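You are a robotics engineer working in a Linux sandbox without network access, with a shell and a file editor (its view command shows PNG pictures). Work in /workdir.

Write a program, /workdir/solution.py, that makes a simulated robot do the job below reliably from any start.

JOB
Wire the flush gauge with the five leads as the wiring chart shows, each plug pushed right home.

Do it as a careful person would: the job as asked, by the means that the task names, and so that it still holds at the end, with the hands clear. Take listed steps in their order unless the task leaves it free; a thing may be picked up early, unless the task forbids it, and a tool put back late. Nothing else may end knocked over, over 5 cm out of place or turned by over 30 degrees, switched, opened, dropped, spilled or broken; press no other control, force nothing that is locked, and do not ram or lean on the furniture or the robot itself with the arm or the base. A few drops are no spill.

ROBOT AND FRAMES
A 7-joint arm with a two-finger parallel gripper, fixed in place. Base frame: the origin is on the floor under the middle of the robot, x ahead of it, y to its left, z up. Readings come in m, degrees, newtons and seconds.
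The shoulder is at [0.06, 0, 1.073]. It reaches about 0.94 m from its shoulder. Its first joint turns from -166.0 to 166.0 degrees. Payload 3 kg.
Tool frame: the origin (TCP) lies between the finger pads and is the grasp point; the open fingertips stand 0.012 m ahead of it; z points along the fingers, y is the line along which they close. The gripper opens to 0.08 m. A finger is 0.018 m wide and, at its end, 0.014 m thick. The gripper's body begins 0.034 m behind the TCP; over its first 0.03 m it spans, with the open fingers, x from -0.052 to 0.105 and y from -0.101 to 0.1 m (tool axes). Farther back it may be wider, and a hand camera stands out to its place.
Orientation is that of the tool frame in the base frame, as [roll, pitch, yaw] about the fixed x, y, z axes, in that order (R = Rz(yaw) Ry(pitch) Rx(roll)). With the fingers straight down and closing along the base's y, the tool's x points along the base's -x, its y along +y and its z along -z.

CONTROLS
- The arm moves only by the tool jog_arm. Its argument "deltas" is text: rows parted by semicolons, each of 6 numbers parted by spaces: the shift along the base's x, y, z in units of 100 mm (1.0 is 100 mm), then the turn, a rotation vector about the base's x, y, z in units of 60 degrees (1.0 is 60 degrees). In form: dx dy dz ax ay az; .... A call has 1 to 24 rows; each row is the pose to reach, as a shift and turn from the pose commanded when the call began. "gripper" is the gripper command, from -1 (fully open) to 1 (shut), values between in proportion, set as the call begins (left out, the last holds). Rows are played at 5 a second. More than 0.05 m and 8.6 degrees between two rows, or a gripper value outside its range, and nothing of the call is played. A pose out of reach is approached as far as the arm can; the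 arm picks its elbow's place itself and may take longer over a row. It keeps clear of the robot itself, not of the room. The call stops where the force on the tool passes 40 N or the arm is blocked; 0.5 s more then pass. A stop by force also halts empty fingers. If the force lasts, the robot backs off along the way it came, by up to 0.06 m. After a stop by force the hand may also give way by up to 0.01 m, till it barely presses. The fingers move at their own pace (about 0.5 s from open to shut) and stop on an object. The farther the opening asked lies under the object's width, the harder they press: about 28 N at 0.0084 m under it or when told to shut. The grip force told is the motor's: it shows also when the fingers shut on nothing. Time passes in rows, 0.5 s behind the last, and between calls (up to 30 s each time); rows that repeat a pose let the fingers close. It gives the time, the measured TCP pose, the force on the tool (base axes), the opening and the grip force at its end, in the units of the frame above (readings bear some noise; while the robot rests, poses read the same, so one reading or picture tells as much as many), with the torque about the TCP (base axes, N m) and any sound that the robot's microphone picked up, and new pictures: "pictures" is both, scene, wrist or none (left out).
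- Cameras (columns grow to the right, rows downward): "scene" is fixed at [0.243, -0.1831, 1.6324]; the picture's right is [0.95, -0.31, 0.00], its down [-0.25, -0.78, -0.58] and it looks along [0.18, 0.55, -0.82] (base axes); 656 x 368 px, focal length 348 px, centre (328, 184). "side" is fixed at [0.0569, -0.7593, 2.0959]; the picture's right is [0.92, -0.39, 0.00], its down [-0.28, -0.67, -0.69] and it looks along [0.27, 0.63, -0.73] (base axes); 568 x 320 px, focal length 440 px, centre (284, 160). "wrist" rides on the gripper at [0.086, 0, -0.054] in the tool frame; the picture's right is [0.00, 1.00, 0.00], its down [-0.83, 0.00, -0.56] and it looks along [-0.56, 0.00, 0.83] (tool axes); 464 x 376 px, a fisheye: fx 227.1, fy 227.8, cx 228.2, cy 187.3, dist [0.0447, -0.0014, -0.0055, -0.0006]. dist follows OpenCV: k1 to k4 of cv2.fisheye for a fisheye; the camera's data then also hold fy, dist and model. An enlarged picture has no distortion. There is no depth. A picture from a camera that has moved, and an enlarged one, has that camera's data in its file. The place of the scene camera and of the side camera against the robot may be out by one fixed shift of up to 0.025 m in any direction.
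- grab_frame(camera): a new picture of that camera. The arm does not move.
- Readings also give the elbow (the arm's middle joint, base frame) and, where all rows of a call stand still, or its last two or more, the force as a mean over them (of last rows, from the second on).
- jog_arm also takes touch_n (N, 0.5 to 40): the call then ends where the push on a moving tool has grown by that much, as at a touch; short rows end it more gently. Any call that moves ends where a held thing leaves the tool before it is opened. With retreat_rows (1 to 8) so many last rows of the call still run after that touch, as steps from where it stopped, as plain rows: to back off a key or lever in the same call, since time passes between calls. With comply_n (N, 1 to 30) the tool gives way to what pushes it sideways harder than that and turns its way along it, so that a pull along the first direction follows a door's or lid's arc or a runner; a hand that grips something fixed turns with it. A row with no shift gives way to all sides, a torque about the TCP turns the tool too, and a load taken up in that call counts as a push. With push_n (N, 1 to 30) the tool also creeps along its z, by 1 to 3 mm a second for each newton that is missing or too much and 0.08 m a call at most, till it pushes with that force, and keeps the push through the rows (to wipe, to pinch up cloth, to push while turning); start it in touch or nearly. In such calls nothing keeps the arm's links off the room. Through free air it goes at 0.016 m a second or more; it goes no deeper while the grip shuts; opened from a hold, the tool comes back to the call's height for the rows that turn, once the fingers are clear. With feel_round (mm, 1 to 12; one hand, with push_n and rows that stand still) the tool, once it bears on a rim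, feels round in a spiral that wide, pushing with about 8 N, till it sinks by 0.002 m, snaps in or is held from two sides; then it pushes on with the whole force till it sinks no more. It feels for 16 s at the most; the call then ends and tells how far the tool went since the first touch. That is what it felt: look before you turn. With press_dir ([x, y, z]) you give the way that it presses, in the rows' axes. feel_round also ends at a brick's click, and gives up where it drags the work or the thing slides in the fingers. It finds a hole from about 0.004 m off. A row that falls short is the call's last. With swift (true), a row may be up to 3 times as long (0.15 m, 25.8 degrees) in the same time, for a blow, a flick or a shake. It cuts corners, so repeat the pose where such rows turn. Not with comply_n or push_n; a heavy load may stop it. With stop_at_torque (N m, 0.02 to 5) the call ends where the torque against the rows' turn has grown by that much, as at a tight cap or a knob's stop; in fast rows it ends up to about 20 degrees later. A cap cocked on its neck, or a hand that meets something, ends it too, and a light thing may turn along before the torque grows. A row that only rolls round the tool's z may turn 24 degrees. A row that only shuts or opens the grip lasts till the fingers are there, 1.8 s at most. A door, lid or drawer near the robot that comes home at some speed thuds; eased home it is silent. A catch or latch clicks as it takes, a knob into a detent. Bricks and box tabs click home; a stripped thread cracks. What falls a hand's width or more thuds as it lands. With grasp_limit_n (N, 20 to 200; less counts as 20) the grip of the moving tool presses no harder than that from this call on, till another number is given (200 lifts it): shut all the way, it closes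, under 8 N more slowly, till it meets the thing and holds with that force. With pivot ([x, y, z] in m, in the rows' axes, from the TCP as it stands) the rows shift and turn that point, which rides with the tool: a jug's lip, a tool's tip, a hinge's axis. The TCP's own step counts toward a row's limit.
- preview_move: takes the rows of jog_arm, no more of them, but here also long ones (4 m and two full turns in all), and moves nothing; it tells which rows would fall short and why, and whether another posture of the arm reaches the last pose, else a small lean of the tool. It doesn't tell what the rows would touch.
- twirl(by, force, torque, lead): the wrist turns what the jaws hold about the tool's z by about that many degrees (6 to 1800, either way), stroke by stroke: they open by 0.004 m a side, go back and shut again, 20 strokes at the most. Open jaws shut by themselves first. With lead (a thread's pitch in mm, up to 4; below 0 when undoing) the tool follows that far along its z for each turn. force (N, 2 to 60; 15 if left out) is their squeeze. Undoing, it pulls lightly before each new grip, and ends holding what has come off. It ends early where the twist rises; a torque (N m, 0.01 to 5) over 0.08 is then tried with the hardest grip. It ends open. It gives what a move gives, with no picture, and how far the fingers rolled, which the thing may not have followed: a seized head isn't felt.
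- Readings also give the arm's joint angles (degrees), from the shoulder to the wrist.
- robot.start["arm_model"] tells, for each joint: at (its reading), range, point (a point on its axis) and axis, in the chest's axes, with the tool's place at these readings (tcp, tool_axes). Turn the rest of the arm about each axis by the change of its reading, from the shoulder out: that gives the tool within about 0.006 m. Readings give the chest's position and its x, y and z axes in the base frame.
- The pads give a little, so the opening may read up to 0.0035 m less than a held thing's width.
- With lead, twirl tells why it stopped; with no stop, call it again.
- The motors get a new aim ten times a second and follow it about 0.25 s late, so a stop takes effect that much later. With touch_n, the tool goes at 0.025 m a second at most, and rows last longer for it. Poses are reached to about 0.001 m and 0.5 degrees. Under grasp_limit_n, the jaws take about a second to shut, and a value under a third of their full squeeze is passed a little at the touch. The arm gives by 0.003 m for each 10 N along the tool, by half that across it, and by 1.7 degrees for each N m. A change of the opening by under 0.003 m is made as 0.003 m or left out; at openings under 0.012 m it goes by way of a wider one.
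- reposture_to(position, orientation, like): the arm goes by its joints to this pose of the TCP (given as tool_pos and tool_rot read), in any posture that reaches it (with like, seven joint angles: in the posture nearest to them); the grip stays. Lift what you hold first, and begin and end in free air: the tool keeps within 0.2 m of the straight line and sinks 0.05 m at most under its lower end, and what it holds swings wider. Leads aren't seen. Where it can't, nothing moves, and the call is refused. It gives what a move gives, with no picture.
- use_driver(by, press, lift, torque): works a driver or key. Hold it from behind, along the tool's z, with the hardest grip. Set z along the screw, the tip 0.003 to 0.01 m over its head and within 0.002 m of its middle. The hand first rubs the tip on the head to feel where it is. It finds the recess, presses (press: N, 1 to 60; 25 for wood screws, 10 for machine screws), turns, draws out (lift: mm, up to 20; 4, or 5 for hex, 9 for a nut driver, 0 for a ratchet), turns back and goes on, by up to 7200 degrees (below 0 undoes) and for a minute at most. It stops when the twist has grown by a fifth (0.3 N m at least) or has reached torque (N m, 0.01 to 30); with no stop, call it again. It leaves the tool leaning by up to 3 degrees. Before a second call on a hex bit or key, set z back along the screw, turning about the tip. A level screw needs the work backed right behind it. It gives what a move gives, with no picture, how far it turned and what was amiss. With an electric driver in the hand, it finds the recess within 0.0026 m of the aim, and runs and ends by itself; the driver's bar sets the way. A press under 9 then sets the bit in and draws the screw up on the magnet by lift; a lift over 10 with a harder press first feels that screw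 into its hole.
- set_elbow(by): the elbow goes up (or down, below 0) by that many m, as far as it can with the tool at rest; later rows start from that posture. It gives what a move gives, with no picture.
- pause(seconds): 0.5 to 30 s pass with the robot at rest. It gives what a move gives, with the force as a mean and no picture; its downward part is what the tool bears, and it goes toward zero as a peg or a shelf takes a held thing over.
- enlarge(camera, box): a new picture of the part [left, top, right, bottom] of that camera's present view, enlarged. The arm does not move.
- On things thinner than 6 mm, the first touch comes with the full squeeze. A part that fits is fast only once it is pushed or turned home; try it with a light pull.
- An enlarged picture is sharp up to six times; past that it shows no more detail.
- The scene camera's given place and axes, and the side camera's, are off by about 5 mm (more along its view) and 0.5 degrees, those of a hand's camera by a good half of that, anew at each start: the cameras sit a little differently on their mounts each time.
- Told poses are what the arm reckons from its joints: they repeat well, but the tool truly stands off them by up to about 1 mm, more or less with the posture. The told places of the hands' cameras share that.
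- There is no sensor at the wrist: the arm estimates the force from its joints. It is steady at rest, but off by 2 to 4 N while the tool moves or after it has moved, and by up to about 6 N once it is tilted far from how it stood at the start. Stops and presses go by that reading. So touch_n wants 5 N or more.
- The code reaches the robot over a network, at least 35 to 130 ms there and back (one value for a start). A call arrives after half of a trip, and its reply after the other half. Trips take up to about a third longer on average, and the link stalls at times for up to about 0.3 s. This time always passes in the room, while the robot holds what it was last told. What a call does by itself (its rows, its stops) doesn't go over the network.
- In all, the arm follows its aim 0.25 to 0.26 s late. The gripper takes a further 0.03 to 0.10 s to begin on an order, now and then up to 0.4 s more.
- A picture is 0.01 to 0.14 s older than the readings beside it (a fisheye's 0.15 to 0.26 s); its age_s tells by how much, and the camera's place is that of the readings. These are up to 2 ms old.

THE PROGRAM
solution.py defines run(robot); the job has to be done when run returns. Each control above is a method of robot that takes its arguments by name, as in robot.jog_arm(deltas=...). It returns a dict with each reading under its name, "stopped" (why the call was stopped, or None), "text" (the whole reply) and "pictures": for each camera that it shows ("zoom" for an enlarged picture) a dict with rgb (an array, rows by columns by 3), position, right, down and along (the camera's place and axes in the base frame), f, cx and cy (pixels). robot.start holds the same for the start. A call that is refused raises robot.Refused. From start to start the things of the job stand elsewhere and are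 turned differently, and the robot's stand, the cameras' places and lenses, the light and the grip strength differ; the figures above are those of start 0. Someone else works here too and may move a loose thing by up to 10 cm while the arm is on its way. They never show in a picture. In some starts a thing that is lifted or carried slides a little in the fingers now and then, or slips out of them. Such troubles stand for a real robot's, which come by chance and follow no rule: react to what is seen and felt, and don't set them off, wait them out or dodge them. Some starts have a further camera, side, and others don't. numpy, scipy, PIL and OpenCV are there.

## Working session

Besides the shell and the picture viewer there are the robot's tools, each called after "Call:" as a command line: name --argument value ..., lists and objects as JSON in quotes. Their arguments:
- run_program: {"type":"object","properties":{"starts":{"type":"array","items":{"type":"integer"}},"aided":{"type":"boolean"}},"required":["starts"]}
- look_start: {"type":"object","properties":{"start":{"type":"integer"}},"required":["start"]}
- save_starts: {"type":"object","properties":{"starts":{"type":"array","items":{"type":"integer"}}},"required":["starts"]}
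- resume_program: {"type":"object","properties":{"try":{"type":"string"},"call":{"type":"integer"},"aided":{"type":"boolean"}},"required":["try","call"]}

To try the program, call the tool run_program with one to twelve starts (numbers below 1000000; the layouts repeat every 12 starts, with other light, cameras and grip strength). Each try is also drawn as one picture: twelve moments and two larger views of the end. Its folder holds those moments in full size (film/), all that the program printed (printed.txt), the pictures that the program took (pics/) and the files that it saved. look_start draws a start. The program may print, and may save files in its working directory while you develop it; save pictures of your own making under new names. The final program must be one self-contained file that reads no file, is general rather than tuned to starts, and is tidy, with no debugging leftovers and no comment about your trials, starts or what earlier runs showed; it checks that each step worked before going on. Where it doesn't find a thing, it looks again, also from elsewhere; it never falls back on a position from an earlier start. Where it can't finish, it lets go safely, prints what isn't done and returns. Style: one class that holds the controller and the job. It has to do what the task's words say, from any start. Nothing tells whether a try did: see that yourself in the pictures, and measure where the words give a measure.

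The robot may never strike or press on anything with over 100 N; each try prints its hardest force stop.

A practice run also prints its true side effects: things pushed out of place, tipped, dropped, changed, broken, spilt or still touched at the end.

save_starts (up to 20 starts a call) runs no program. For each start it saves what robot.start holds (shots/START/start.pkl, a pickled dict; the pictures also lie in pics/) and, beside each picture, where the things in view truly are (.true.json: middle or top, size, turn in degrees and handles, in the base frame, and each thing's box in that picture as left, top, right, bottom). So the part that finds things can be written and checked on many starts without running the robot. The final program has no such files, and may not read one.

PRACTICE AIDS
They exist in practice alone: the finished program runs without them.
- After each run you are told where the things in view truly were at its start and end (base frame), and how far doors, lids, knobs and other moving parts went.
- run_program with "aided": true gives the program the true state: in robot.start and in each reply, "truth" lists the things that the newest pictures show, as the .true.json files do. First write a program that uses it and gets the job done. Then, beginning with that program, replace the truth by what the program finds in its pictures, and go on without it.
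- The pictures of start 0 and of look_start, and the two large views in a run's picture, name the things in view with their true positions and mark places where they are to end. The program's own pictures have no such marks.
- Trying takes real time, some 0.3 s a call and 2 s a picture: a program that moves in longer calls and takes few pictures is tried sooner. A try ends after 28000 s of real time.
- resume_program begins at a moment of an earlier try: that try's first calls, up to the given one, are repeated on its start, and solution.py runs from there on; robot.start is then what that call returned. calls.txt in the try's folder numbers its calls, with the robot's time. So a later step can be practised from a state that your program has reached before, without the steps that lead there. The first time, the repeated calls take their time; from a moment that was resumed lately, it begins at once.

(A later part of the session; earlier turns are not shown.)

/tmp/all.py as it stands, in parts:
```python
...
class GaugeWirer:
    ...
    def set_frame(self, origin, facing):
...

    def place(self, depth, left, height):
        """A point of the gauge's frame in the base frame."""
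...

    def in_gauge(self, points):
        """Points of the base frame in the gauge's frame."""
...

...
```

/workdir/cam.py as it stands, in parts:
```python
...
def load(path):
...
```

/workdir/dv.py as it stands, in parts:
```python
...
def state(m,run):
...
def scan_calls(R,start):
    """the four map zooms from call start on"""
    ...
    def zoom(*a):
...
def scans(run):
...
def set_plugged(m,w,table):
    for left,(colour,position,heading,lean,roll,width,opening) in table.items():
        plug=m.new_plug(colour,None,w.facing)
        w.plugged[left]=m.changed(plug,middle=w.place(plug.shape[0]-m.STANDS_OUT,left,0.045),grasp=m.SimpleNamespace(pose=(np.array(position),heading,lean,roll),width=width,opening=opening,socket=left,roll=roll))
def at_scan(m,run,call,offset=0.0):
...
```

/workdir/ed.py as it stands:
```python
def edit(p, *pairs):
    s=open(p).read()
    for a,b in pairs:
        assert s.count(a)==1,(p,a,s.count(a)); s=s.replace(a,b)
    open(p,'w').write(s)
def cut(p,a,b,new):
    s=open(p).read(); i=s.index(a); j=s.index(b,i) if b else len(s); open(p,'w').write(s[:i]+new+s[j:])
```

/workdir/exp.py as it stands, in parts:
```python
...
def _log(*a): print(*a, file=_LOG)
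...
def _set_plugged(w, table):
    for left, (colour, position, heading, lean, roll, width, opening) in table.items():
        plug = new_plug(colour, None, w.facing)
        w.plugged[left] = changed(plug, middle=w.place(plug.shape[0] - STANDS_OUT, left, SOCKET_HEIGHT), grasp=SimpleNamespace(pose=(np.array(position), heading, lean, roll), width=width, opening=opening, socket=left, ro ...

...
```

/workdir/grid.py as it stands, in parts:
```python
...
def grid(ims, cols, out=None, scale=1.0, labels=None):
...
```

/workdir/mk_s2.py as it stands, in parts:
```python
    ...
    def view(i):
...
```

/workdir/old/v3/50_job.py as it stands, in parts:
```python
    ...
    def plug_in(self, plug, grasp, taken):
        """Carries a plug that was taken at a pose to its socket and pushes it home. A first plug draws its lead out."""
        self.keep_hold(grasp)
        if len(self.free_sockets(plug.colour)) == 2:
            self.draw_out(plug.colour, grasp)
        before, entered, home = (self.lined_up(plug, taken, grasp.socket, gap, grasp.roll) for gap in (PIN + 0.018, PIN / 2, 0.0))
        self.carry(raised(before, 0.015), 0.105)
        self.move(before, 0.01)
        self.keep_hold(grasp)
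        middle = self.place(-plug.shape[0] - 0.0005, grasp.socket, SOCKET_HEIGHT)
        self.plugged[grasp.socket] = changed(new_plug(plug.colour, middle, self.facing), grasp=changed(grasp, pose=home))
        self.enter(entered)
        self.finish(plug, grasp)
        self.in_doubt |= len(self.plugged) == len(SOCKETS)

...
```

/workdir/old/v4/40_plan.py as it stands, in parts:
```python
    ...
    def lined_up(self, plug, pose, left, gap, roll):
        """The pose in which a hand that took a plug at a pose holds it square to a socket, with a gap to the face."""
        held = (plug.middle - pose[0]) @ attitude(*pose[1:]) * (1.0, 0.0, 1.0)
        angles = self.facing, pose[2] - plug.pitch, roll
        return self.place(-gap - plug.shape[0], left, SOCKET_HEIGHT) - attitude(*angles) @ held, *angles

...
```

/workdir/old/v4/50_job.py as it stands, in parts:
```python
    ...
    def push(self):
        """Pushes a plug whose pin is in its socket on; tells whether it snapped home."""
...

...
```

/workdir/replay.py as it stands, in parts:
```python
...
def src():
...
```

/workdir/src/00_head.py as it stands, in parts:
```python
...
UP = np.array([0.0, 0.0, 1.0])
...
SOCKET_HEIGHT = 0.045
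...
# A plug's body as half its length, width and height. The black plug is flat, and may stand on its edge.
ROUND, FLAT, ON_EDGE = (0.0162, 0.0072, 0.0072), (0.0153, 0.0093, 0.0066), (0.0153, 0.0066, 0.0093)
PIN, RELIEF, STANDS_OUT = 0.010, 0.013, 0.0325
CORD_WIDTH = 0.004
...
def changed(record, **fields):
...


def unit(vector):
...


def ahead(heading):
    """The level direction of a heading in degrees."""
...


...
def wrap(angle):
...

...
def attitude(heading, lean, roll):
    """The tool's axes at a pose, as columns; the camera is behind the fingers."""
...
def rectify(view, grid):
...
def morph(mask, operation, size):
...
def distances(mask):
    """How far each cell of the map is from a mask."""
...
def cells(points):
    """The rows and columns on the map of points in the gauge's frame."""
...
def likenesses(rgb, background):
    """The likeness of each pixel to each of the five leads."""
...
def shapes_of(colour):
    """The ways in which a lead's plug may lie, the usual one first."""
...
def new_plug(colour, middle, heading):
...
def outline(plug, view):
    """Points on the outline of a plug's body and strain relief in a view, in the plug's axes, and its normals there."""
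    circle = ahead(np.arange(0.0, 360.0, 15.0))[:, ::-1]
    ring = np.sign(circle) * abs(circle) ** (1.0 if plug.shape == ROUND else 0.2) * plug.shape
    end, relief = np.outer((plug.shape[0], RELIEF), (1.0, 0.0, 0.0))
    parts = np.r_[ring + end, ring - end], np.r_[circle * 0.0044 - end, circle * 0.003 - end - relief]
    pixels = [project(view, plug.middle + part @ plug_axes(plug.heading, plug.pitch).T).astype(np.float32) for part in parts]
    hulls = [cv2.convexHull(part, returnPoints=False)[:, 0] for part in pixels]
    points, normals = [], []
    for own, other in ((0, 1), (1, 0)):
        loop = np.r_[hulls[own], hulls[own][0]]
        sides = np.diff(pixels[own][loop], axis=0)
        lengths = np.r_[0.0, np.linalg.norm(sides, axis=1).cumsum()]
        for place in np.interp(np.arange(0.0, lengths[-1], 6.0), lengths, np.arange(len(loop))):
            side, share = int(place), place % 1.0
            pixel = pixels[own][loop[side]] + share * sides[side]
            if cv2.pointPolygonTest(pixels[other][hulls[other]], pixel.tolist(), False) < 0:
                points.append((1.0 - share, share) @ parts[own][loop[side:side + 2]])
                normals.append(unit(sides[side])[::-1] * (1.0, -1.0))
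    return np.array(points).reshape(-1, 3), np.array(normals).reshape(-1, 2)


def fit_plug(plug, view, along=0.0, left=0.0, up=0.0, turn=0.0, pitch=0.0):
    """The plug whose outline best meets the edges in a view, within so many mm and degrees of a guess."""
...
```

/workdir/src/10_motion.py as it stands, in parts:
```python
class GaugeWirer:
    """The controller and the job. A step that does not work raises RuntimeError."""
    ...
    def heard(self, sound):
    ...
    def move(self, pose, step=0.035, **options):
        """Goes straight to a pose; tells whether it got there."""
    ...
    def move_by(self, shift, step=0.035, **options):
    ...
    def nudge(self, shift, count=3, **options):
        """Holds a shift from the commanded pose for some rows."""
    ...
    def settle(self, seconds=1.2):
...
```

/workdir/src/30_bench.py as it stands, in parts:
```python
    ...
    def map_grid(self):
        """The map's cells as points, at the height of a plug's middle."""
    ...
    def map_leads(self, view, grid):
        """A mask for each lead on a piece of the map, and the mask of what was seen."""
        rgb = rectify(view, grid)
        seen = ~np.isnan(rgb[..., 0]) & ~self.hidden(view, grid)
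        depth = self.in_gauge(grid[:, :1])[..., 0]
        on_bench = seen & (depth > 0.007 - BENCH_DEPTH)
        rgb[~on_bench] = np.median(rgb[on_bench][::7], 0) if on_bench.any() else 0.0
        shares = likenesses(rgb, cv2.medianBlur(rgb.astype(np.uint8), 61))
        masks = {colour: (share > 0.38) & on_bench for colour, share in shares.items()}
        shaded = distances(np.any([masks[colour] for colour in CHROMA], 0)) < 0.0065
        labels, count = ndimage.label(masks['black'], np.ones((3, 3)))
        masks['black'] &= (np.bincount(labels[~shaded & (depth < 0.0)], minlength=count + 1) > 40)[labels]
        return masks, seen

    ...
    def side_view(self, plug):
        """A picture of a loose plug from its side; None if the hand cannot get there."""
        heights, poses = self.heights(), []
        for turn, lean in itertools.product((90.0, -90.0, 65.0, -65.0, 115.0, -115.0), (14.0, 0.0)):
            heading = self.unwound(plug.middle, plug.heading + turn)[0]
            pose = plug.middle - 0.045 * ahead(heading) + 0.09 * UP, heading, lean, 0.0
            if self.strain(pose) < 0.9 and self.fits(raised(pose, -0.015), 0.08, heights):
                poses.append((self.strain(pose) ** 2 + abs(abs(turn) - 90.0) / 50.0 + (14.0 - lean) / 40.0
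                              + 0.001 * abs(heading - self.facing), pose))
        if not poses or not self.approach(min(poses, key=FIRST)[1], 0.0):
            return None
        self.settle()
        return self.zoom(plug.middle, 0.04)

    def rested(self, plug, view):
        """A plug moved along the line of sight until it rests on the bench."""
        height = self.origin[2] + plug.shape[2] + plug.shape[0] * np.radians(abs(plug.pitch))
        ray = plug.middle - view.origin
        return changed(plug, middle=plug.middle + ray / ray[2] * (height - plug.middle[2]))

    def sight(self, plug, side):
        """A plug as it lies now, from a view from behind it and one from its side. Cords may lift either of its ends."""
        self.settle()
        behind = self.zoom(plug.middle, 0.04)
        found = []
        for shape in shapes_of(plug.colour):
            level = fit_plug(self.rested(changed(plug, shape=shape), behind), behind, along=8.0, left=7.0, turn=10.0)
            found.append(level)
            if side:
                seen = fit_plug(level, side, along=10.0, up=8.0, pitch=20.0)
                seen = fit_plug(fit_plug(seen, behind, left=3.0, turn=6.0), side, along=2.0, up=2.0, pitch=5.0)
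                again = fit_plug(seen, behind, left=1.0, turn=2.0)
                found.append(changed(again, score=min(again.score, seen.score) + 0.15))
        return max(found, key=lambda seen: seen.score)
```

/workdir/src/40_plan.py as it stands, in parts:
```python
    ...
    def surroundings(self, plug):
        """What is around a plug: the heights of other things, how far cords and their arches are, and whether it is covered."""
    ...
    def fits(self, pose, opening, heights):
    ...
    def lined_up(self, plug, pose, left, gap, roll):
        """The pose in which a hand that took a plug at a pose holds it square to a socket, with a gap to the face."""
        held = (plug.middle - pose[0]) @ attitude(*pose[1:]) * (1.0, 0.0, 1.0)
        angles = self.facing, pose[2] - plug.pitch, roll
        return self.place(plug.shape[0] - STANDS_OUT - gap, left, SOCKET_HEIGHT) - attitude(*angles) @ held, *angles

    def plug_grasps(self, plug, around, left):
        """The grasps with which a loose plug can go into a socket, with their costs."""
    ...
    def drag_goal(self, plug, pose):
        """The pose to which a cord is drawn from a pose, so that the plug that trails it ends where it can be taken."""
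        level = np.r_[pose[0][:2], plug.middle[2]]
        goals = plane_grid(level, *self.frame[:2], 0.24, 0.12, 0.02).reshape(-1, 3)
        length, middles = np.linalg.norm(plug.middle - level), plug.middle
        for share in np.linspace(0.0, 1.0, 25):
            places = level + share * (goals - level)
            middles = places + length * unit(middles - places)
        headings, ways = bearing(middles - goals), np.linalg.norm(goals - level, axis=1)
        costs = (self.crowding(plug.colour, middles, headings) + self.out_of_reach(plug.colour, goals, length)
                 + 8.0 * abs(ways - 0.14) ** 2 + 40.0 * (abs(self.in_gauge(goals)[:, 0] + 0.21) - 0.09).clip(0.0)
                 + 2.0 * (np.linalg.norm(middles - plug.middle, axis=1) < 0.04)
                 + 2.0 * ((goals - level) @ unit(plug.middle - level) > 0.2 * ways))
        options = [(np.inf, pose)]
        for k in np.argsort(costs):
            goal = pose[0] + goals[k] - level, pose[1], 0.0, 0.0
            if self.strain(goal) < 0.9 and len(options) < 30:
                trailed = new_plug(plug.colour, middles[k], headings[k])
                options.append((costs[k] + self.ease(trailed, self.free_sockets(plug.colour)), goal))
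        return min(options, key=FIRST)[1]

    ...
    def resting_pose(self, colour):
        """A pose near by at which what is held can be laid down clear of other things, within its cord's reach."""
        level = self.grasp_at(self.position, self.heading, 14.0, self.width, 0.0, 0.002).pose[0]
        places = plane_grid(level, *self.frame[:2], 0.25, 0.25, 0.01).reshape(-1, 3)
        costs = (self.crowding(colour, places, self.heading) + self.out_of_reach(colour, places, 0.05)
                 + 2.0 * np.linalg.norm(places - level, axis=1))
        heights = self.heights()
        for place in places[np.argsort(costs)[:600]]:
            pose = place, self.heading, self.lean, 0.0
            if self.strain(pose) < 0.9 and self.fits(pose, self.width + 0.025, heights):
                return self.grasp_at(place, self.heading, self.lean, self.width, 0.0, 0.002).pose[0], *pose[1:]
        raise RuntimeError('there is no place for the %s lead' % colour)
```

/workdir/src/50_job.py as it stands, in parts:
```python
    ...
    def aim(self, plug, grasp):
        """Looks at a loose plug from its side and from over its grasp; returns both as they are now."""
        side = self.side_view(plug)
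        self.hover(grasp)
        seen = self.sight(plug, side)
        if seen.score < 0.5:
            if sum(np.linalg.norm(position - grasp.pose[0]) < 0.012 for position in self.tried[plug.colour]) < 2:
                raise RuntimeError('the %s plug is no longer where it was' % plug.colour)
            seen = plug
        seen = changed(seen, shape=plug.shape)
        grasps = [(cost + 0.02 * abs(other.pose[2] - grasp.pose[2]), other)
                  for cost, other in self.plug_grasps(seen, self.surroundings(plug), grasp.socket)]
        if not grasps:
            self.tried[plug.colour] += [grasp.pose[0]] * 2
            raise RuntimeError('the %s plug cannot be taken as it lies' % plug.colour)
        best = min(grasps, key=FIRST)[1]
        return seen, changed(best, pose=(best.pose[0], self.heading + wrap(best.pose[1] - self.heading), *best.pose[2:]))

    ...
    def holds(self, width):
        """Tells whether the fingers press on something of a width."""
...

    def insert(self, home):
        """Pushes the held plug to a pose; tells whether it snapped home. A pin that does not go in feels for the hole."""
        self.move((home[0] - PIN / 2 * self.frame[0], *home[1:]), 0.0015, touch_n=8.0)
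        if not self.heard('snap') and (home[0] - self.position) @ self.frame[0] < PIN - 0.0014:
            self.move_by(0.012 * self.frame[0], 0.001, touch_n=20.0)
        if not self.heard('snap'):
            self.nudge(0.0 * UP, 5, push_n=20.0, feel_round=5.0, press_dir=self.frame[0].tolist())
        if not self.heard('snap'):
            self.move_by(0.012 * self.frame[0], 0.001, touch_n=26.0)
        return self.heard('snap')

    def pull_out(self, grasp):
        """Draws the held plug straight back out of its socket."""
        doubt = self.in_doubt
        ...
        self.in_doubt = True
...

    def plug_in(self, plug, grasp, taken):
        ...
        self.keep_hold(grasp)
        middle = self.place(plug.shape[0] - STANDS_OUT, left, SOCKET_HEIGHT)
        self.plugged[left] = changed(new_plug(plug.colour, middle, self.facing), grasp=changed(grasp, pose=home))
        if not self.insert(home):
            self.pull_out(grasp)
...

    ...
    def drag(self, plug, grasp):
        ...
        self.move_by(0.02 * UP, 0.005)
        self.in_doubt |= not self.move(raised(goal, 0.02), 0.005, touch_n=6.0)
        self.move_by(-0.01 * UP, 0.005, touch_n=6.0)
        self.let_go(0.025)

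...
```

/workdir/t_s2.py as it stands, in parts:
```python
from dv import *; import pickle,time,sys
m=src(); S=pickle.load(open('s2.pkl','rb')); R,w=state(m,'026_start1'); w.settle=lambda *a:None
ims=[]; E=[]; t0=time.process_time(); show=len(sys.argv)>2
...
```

View /workdir/v/a.png

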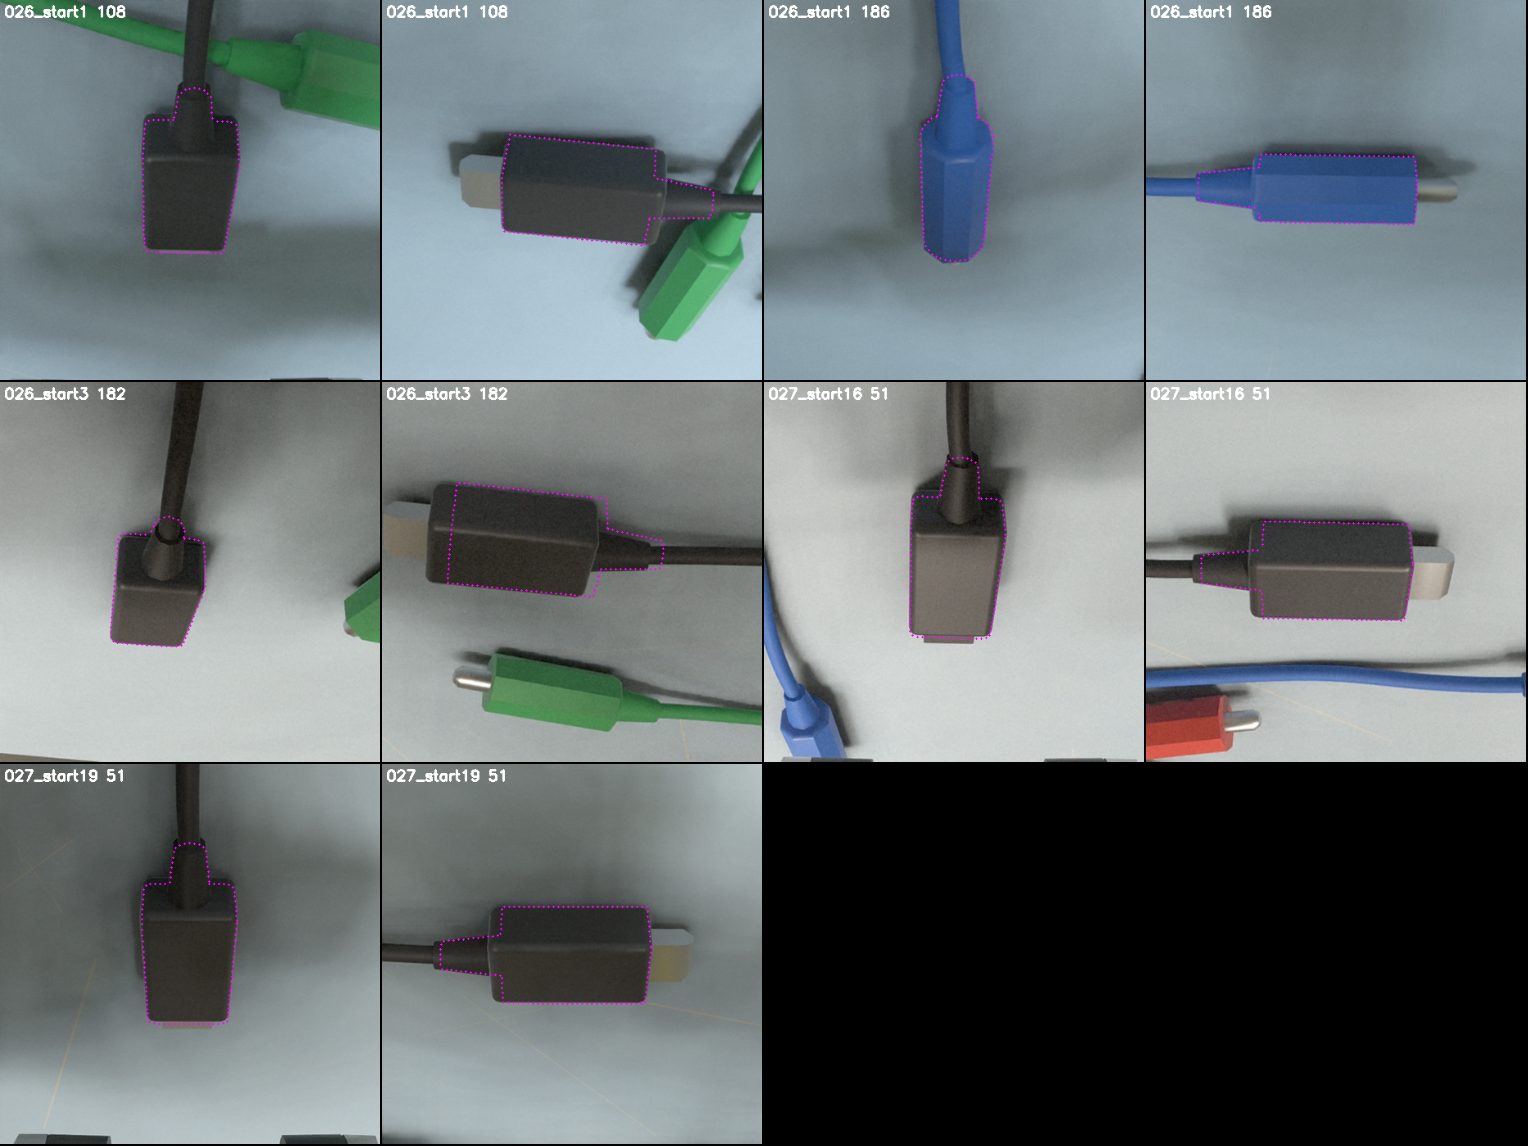

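```bash
cd /workdir && python - <<'E'
from ed import *
edit('src/00_head.py',
("ROUND, FLAT, ON_EDGE = (0.0162, 0.0072, 0.0072), (0.0153, 0.0093, 0.0066), (0.0153, 0.0066, 0.0093)\nPIN, RELIEF, STANDS_OUT = 0.010, 0.013, 0.0325",
 "ROUND, FLAT, ON_EDGE = (0.0164, 0.0072, 0.0072), (0.0164, 0.0093, 0.0066), (0.0164, 0.0066, 0.0093)\nPIN, RELIEF, BEVEL = 0.010, 0.013, 0.001"),
("""    ring = np.sign(circle) * abs(circle) ** (1.0 if plug.shape == ROUND else 0.2) * plug.shape
    end, relief = np.outer((plug.shape[0], RELIEF), (1.0, 0.0, 0.0))
    parts = np.r_[ring + end, ring - end], np.r_[circle * 0.0044 - end, circle * 0.003 - end - relief]
""","""    ring = np.sign(circle) * abs(circle) ** (1.0 if plug.shape == ROUND else 0.2)
    end, bevel, relief = np.outer((plug.shape[0], BEVEL, RELIEF), (1.0, 0.0, 0.0))
    half = np.r_[ring * plug.shape + end - bevel, ring * np.subtract(plug.shape, BEVEL) + end]
    parts = np.r_[half, -half], np.r_[circle * 0.0044 - end, circle * 0.003 - end - relief]
"""))
edit('src/40_plan.py',("self.place(plug.shape[0] - STANDS_OUT - gap,","self.place(-gap - plug.shape[0],"))
edit('src/50_job.py',("self.place(plug.shape[0] - STANDS_OUT, left","self.place(-plug.shape[0], left"))
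edit('exp.py',("plug.shape[0] - STANDS_OUT","-plug.shape[0]"))
edit('dv.py',("plug.shape[0]-m.STANDS_OUT","-plug.shape[0]"))
E
cat > t_dim.py <<'E'
from dv import *; import pickle
m=src(); S=pickle.load(open('s2.pkl','rb')); R,w=state(m,'026_start1'); w.settle=lambda *a:None
D=[]
for k,s in S.items():
    t=s["truth"]
    if np.linalg.norm((s['mid']-t['centre'])[:2])>0.02: continue
    v,side=[x and m.changed(x,rgb=x.rgb.astype(np.float32)) for x in (s['view'],s['side'])]; w.set_frame(s['origin'],s['facing']); w.zoom=lambda *a:v
    D.append((w.sight(m.new_plug(s['colour'],s['mid'],s['heading']),side),v,side))
def sc(black,**k):
    out=[]
    for p,v,side in D:
        if (p.colour=='black')!=black: continue
        if 'shape' in k:
            p=m.changed(p,shape=k['shape'])
            if not black: m.ROUND=k['shape']
        out.append([m.fit_plug(p,side,along=1.5,up=1.5).score,m.fit_plug(p,v,along=1.5,left=1.5).score])
    return np.mean(out,0).round(3)
for L in (0.0158,0.0161,0.0164,0.0167,0.017): print('L',L,sc(True,shape=(L,0.0093,0.0066)),sc(False,shape=(L,0.0072,0.0072)))
for W in (0.009,0.0093,0.0096): print('W',W,sc(True,shape=(0.0164,W,0.0066)))
for H in (0.0062,0.0064,0.0066,0.0068): print('H',H,sc(True,shape=(0.0164,0.0093,H)))
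m.ROUND=(0.0164,0.0072,0.0072)
for b in (0.0005,0.001,0.0015): m.BEVEL=b; print('B',b,sc(True),sc(False))
m.BEVEL=0.001
for b in (0.012,0.0125,0.013,0.0135): m.RELIEF=b; print('R',b,sc(True),sc(False))
E
python t_dim.py; python t_s2.py 0 1
```

```text
L 0.0158 [0.688 0.741] [0.708 0.633]
L 0.0161 [0.722 0.771] [0.732 0.66 ]
L 0.0164 [0.748 0.783] [0.768 0.691]
L 0.0167 [0.75  0.777] [0.773 0.724]
L 0.017 [0.729 0.752] [0.764 0.726]
W 0.009 [0.739 0.75 ]
W 0.0093 [0.748 0.783]
W 0.0096 [0.745 0.731]
H 0.0062 [0.72  0.758]
H 0.0064 [0.739 0.772]
H 0.0066 [0.748 0.783]
H 0.0068 [0.741 0.786]
B 0.0005 [0.75 0.78] [0.786 0.734]
B 0.001 [0.748 0.783] [0.768 0.691]
B 0.0015 [0.723 0.749] [0.749 0.664]
R 0.012 [0.751 0.783] [0.743 0.667]
R 0.0125 [0.76  0.786] [0.749 0.677]
R 0.013 [0.748 0.783] [0.768 0.691]
R 0.0135 [0.731 0.772] [0.757 0.701]
BAD ('026_start1', 108) black  0.748 85 err [ 2.2 -1.6 -1. ] -0 -0 s0.88
    ('026_start1', 151) black  0.746 90 err [-0.9 -0.1 -0.1] 0 0 s0.78
BAD ('026_start1', 186) blue  0.747 90 err [-0.6 -2.2 -0.7] 1 1 s0.80
    ('026_start10', 142) black  0.746 90 err [ 1.   0.2 -1. ] 0 -1 s0.79
    ('026_start10', 192) black  0.746 90 err [-0.8 -0.8 -0.5] 0 0 s0.76
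    ('026_start3', 111) black  0.746 90 err [0.8 0.1 0.9] -0 -1 s0.89
BAD ('026_start3', 182) black  0.746 90 err [-2.7 -0.3  1. ] 1 0 s0.77
    ('026_start9', 79) black  0.746 90 err [-0.3  0.3 -0.5] -0 -0 s0.97
    ('026_start9', 147) black  0.746 90 err [-0.2 -0.1 -0.2] -0 -1 s0.90
    ('026_start9', 183) green  0.748 90 err [ 0.4 -0.6 -1.5] 0 0 s0.84
    ('027_start16', 51) black  0.746 90 err [ 1.  -0.   0.2] -0 -0 s0.87
    ('027_start19', 51) black  0.746 90 err [ 1.4 -0.2 -0.1] -0 0 s0.94
    ('027_start4', 51) black  0.746 90 err [ 0.5 -0.4  1.3] -0 -0 s0.82
    ('027_start7', 51) black  0.746 90 err [-0.6 -0.6 -0.4] -0 -0 s0.94
14 median [ 0.09 -0.24 -0.31 -0.02 -0.12  0.86] p90 [1.96 1.4  1.21 0.49 0.82 0.94] cpu/call 1.61
```

```bash
cd /workdir && python - <<'E'
from ed import *
edit('src/00_head.py',("(0.0164, 0.0072, 0.0072), (0.0164, 0.0093, 0.0066), (0.0164, 0.0066, 0.0093)","(0.0165, 0.0072, 0.0072), (0.0165, 0.0093, 0.0066), (0.0165, 0.0066, 0.0093)"),("0.010, 0.013, 0.001","0.010, 0.013, 0.0007"))
cut('src/30_bench.py','        found = []\n        for shape in shapes_of',None,'''        level = [fit_plug(self.rested(changed(plug, shape=shape), behind), behind, along=8.0, left=7.0, turn=10.0)
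                 for shape in shapes_of(plug.colour)]
        both = []
        for seen in level if side else ():
            seen = fit_plug(fit_plug(seen, side, along=10.0, up=8.0, pitch=20.0), behind, left=3.0, turn=6.0)
            seen = fit_plug(seen, side, along=2.0, up=2.0, pitch=5.0)
            again = fit_plug(seen, behind, left=1.0, turn=2.0)
            both.append(changed(again, score=min(again.score, seen.score)))
        return max([seen for seen in both if seen.score > 0.5] or level, key=lambda seen: seen.score)
''')
edit('src/30_bench.py',("        self.settle()\n        return self.zoom(plug.middle, 0.04)","        self.settle()\n        return self.zoom(plug.middle, 0.045)"),
("""        height = self.origin[2] + plug.shape[2] + plug.shape[0] * np.radians(abs(plug.pitch))
        ray = plug.middle - view.origin
        return changed(plug, middle=plug.middle + ray / ray[2] * (height - plug.middle[2]))""",
"""        ray = plug.middle - view.origin
        return changed(plug, middle=plug.middle + ray / ray[2] * (self.origin[2] + plug.shape[2] - plug.middle[2]))"""))
E
python t_s2.py 0; cat > t_gl.py <<'E'
from dv import *
m=src(); ims=[]
for run,call,d,l in (('026_start9',98,-0.219,-0.5),('026_start3',130,-0.29,-0.5),('026_start3',159,-0.22,-0.445),('026_start10',91,-0.295,-0.135),('026_start1',128,-0.17,-0.517)):
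    R,w=at_scan(m,run,call); g=w.map_grid(); r,c=m.cells(np.array([d,l]))
    v=min(w.views,key=lambda v:abs(w.in_gauge(v.origin)[1]-l))
    rgb=np.nan_to_num(m.rectify(v,g),nan=150); sh=m.likenesses(rgb,cv2.medianBlur(rgb.astype(np.uint8),61))['black']
    print(run,call,sh[r-14:r+15:2,c].round(2))
    s=np.s_[r-40:r+40,c-50:c+50]
    ims+= [cv2.resize(np.vstack([rgb[s][...,::-1].astype(np.uint8),np.dstack([w.cords['black'][s]*255]*3).astype(np.uint8)]),None,fx=3,fy=3,interpolation=0)]
grid(ims,5,'v/a.png')
E
python t_gl.py
```

```text
BAD ('026_start1', 108) black  0.748 85 err [ 2.1 -1.5 -1. ] 0 -0 s0.74
BAD ('026_start1', 151) black  0.746 90 err [ 1.9 -0.1 -0.7] 0 -0 s0.54
BAD ('026_start1', 186) blue  0.747 90 err [-0.7 -2.3 -0.7] 0 1 s0.68
BAD ('026_start3', 182) black  0.746 90 err [ 1.  -0.3  1.5] -0 -0 s0.51
14 median [ 0.63 -0.23 -0.31 -0.04 -0.4   0.7 ] p90 [1.69 1.32 1.33 0.36 0.65 0.79] cpu/call 1.45
026_start9 98 [0.11 0.27 0.4  0.61 0.36 0.36 0.36 0.35 0.35 0.35 0.34 0.37 0.48 0.05 0.07]
026_start3 130 [0.14 0.45 0.74 0.76 0.77 0.53 0.34 0.32 0.32 0.34 0.34 0.34 0.32 0.43 0.07]
026_start3 159 [0.6  0.65 0.69 0.4  0.36 0.37 0.37 0.37 0.36 0.36 0.35 0.57 0.08 0.08 0.05]
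026_start10 91 [0.01 0.03 0.05 0.06 0.06 0.08 0.17 0.56 0.78 0.73 0.68 0.6  0.21 0.2  0.19]
026_start1 128 [0.66 0.71 0.72 0.43 0.39 0.38 0.38 0.38 0.37 0.37 0.36 0.37 0.41 0.02 0.03]
```

View /workdir/v/a.png

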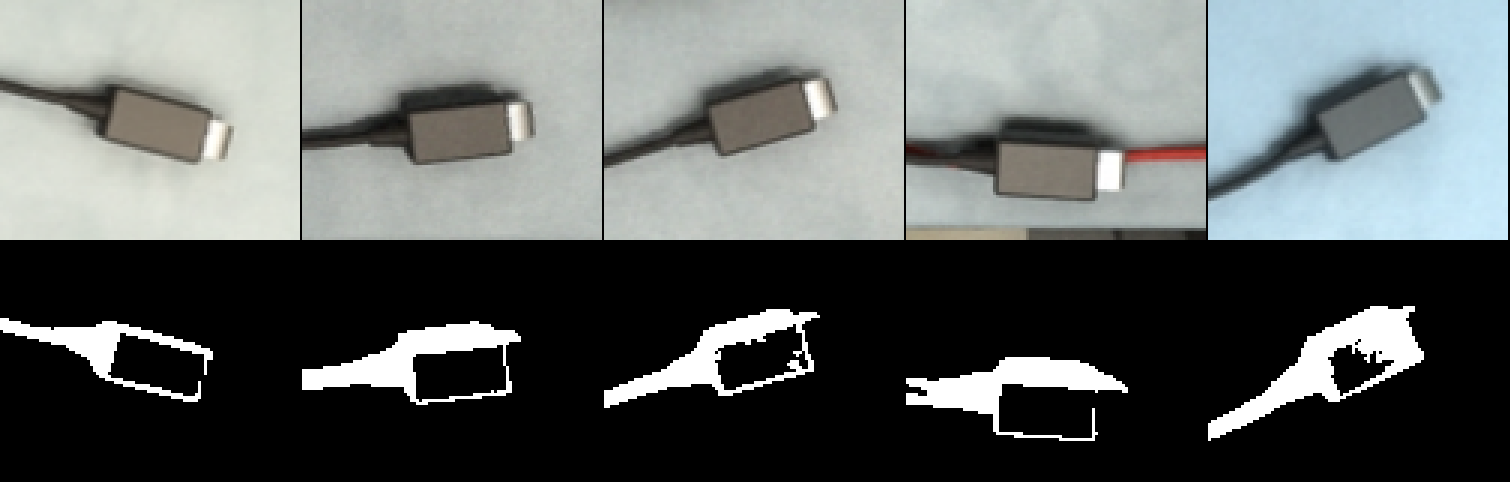

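```bash
cd /workdir && python - <<'E'
from ed import *
edit('src/30_bench.py',
("""        shaded = distances(""","""        glaring = ndimage.binary_fill_holes(morph(shares['black'] > 0.3, cv2.MORPH_CLOSE, 3)) & (shares['black'] > 0.12)
        masks['black'] |= morph(glaring & morph(masks['black'], cv2.MORPH_CLOSE, 23), cv2.MORPH_OPEN, 9) & on_bench
        shaded = distances("""),
("""            again = fit_plug(seen, behind, left=1.0, turn=2.0)
            both.append(changed(again, score=min(again.score, seen.score)))
""","""            again = fit_plug(seen, behind, left=1.0, up=2.0, turn=2.0)
            middle = (seen.middle + again.middle) / 2
            resting = self.origin[2] + seen.shape[2] + seen.shape[0] * np.radians(abs(seen.pitch))
            if middle[2] < resting + 0.0018:
                middle[2] = resting
            both.append(changed(again, middle=middle, score=min(again.score, seen.score)))
"""))
edit('src/40_plan.py',
("""        length, middles = np.linalg.norm(plug.middle - level), plug.middle
        for share in np.linspace(0.0, 1.0, 25):
            places = level + share * (goals - level)
            middles = places + length * unit(middles - places)
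""","""        length, middles = np.linalg.norm(plug.middle - level), plug.middle
        for share in np.linspace(0.0, 1.0, 25):
            places = level + share * (goals - level)
            middles = places + length * unit(middles - places)
        stiffness = np.clip(1.1 - length / 0.22, 0.0, 1.0)
        straight = np.copysign(length, (plug.middle - level) @ ahead(pose[1])) * ahead(pose[1])
        middles = goals + length * unit(stiffness * straight + (1.0 - stiffness) * (middles - goals))
"""),
("(abs(self.in_gauge(goals)[:, 0] + 0.21) - 0.09)","(abs(self.in_gauge(goals)[:, 0] + 0.2) - 0.08)"))
cut('src/50_job.py','    def insert(','    def pull_out(','''    def push(self, force):
        """Pushes the held plug on; returns how far it went."""
        start = self.position
        self.move_by(0.012 * self.frame[0], 0.001, touch_n=force)
        return (self.position - start) @ self.frame[0]

    def insert(self, home, grasp):
        """Pushes the held plug to a pose; tells whether it snapped home.

        A pin that meets the rim feels for the hole. One that jams is rocked, first the way that its height suggests.
        """
        heights = self.heights()
        self.move((home[0] - PIN / 2 * self.frame[0], *home[1:]), 0.0015, touch_n=8.0)
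        begun = self.heard('snap') or (home[0] - self.position) @ self.frame[0] < PIN - 0.0014 and self.push(20.0) > 0.001
        if not begun and not self.heard('snap'):
            self.nudge(0.0 * UP, 5, push_n=20.0, feel_round=5.0, press_dir=self.frame[0].tolist())
        mouth = self.place(0.0, grasp.socket, SOCKET_HEIGHT)
        lever = (self.position - mouth) @ self.axes
        for rock in np.copysign(5.0, self.position[2] - home[0][2] - 0.0005) * np.array([1, 2, 3, -1, -2, 0]):
            if self.heard('snap'):
                break
            angles = home[1], home[2] + rock, home[3]
            pose = mouth + attitude(*angles) @ lever, *angles
            if self.fits(pose, grasp.width, heights):
                self.move(pose, 0.002)
                self.push(22.0 if rock else 26.0)
                lever = (self.position - mouth) @ self.axes
        return self.heard('snap')

''')
edit('src/50_job.py',("        heights = self.heights()\n        self.move((home[0] - PIN","        self.move((home[0] - PIN"),
("def insert(self, home, grasp):","def insert(self, home, grasp, heights):"),
("if not self.insert(home):","if not self.insert(home, grasp, heights):"),
("        middle = self.place(-plug.shape[0], left, SOCKET_HEIGHT)\n","        middle, heights = self.place(-plug.shape[0], left, SOCKET_HEIGHT), self.heights()\n"),
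("""        grasps = [(cost + 0.02 * abs(other.pose[2] - grasp.pose[2]), other)
                  for cost, other in self.plug_grasps(seen, self.surroundings(plug), grasp.socket)]""",
"""        self.loose = [seen if other is plug else other for other in self.loose]
        grasps = [(cost + 0.02 * abs(other.pose[2] - grasp.pose[2]), other)
                  for cost, other in self.plug_grasps(seen, self.surroundings(seen), grasp.socket)]"""),
("0.005, touch_n=6.0)\n        self.move_by(-0.01 * UP, 0.005, touch_n=6.0)\n","0.005, touch_n=7.0 if self.plugged else 15.0)\n        self.move_by(-0.008 * UP, 0.004, touch_n=10.0)\n"))
E
python t_s2.py 0; python - <<'E'
from dv import *
m=src()
for run,call in (('026_start9',98),('026_start3',130),('026_start3',159),('026_start10',91),('026_start1',128),('025_start3',65),('025_start1',137),('025_start1',475)):
    call=min(scans(run),key=lambda c:abs(c-call)); R,w=at_scan(m,run,call)
    T={(t['name'],tuple(np.round(t['centre'],2))):t for i in scan_calls(R,call) for t in R.calls[i][2]['truth'] if 'black plug' in t['name']}
    print(run,call,[((w.in_gauge(p.middle)[:2]*1000).round().tolist(),round(m.wrap(p.heading)),round(float(p.score),2)) for p in w.loose if p.colour=='black'],'TRUE',[((w.in_gauge(np.array(t['centre']))*1000).round().tolist(),m.wrap(t['yaw']+90)) for t in T.values()])
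E
cat > x_ins.py <<'E'

_real_insert = GaugeWirer.insert
def _x_insert(self, home, grasp, heights):
    global _W; _W = self
    F = self.frame; colour = [p.colour for p in self.plugged.values()][-1]
    def truth():
        T = [t for t in self.robot.grab_frame(camera='wrist')['truth'] if 'plug' in t['name'] and colour in t['name']]
        return min(T, key=lambda t: np.linalg.norm(t['centre'] - self.position))
    t = truth(); _log('X first', ((t['centre'] - self.position) @ F.T * 1000).round(1), t['tilt'], 'expected', ((self.plugged[grasp.socket].middle - home[0]) @ F.T * 1000).round(1))
    before = self.pose()
    for k in [dict(), dict(dp=6), dict(dp=-6), dict(dz=3), dict(dz=-3), dict(dp=10), dict(dp=-10), dict(dp=6, dz=-2.5), dict(dp=-6, dz=2.5), dict(dy=2, dx=-2), dict(dp=4, dy=-1.5), dict(dp=-4, dx=2)]:
        t = truth()
        seen = changed(self.plugged[grasp.socket], middle=np.array(t['centre']) + 0.0018 * F[0] - 0.0003 * UP, pitch=t['tilt'] - 90.0)
        h = self.lined_up(seen, self.pose(), grasp.socket, 0.0, 0.0)
        h = h[0] + np.array([k.get('dx', 0), k.get('dy', 0), k.get('dz', 0)]) @ F / 1000, h[1], h[2] + k.get('dp', 0), h[3]
        self.move((h[0] - 0.028 * F[0], *h[1:]), 0.004); n0 = len(self.robot.calls); t0 = self.reply['clock']
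        ok = _real_insert(self, h, grasp, heights); s = ''
        for n, kw, r in self.robot.calls[n0:]:
            if 'touch_n' in kw or 'feel_round' in kw:
                s += ' %s%s%s' % ('FEEL' if 'feel_round' in kw else 'T%d' % kw['touch_n'], ((np.array(r['tool_pos']) - h[0]) @ F.T * 1000).round(1), '' if r['stopped'] else 'f')
            else: s += ' l%+.0f' % (r['tool_rot'][1] - h[2])
        _log('X', k, 'held', ((t['centre'] - before[0]) @ F.T * 1000).round(), 'l%.0f' % h[2], s, 'OK' if ok else 'FAIL', '%.0fs' % (self.reply['clock'] - t0))
        self.move_by(-0.028 * F[0], 0.003); self.move(before, 0.004)
        if not self.holds(grasp.width): break
    raise RuntimeError('CAP')
GaugeWirer.insert = _x_insert
GaugeWirer.put_away = lambda self, c: (_ for _ in ()).throw(RuntimeError('done'))
E
sh mk.sh x_ins.py
```

```text
BAD ('026_start1', 108) black  0.748 85 err [ 2.1 -1.5 -0.4] 0 -0 s0.74
BAD ('026_start1', 186) blue  0.747 90 err [-0.7 -2.3 -0.4] 0 1 s0.73
BAD ('026_start9', 183) green  0.748 90 err [ 0.3 -0.6 -2. ] -0 0 s0.73
14 median [ 0.63 -0.16 -0.14 -0.01 -0.4   0.76] p90 [1.69 1.34 1.17 0.26 0.65 0.81] cpu/call 1.72
026_start9 98 [([-219.0, -501.0], -105, 0.95)] TRUE [([-219.0, -500.0, 7.0], -105.0), ([-19.0, -101.0, 46.0], 0.0)]
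026_start3 130 [([-293.0, -501.0], -85, 0.86)] TRUE [([-294.0, -500.0, 6.0], -83.0), ([-20.0, -100.0, 45.0], 0.0)]
026_start3 159 [([-218.0, -445.0], -75, 0.87)] TRUE [([-220.0, -445.0, 6.0], -74.0), ([-20.0, -100.0, 45.0], 0.0)]
026_start10 91 [([-304.0, -130.0], -90, 0.86), ([-18.0, 346.0], 85, 0.85)] TRUE [([-15.0, 344.0, 7.0], 83.0), ([-307.0, -129.0, 11.0], -93.0)]
026_start1 128 [([-168.0, -519.0], -65, 0.87)] TRUE [([-20.0, -99.0, 46.0], 0.0), ([-170.0, -517.0, 7.0], -64.0)]
025_start3 65 [([-225.0, -363.0], -20, 0.87), ([-193.0, -354.0], 110, 0.87)] TRUE [([-196.0, -365.0, 9.0], -165.0), ([-226.0, -364.0, 10.0], 157.0)]
025_start1 137 [([-184.0, -352.0], 50, 0.91), ([-178.0, -296.0], 125, 0.83)] TRUE [([-179.0, -297.0, 7.0], -57.0), ([-188.0, -356.0, 17.0], 141.0)]
025_start1 475 [([-64.0, -435.0], -10, 0.8)] TRUE [([-20.0, -99.0, 46.0], 179.0), ([-77.0, -442.0, 10.0], 166.0)]
```

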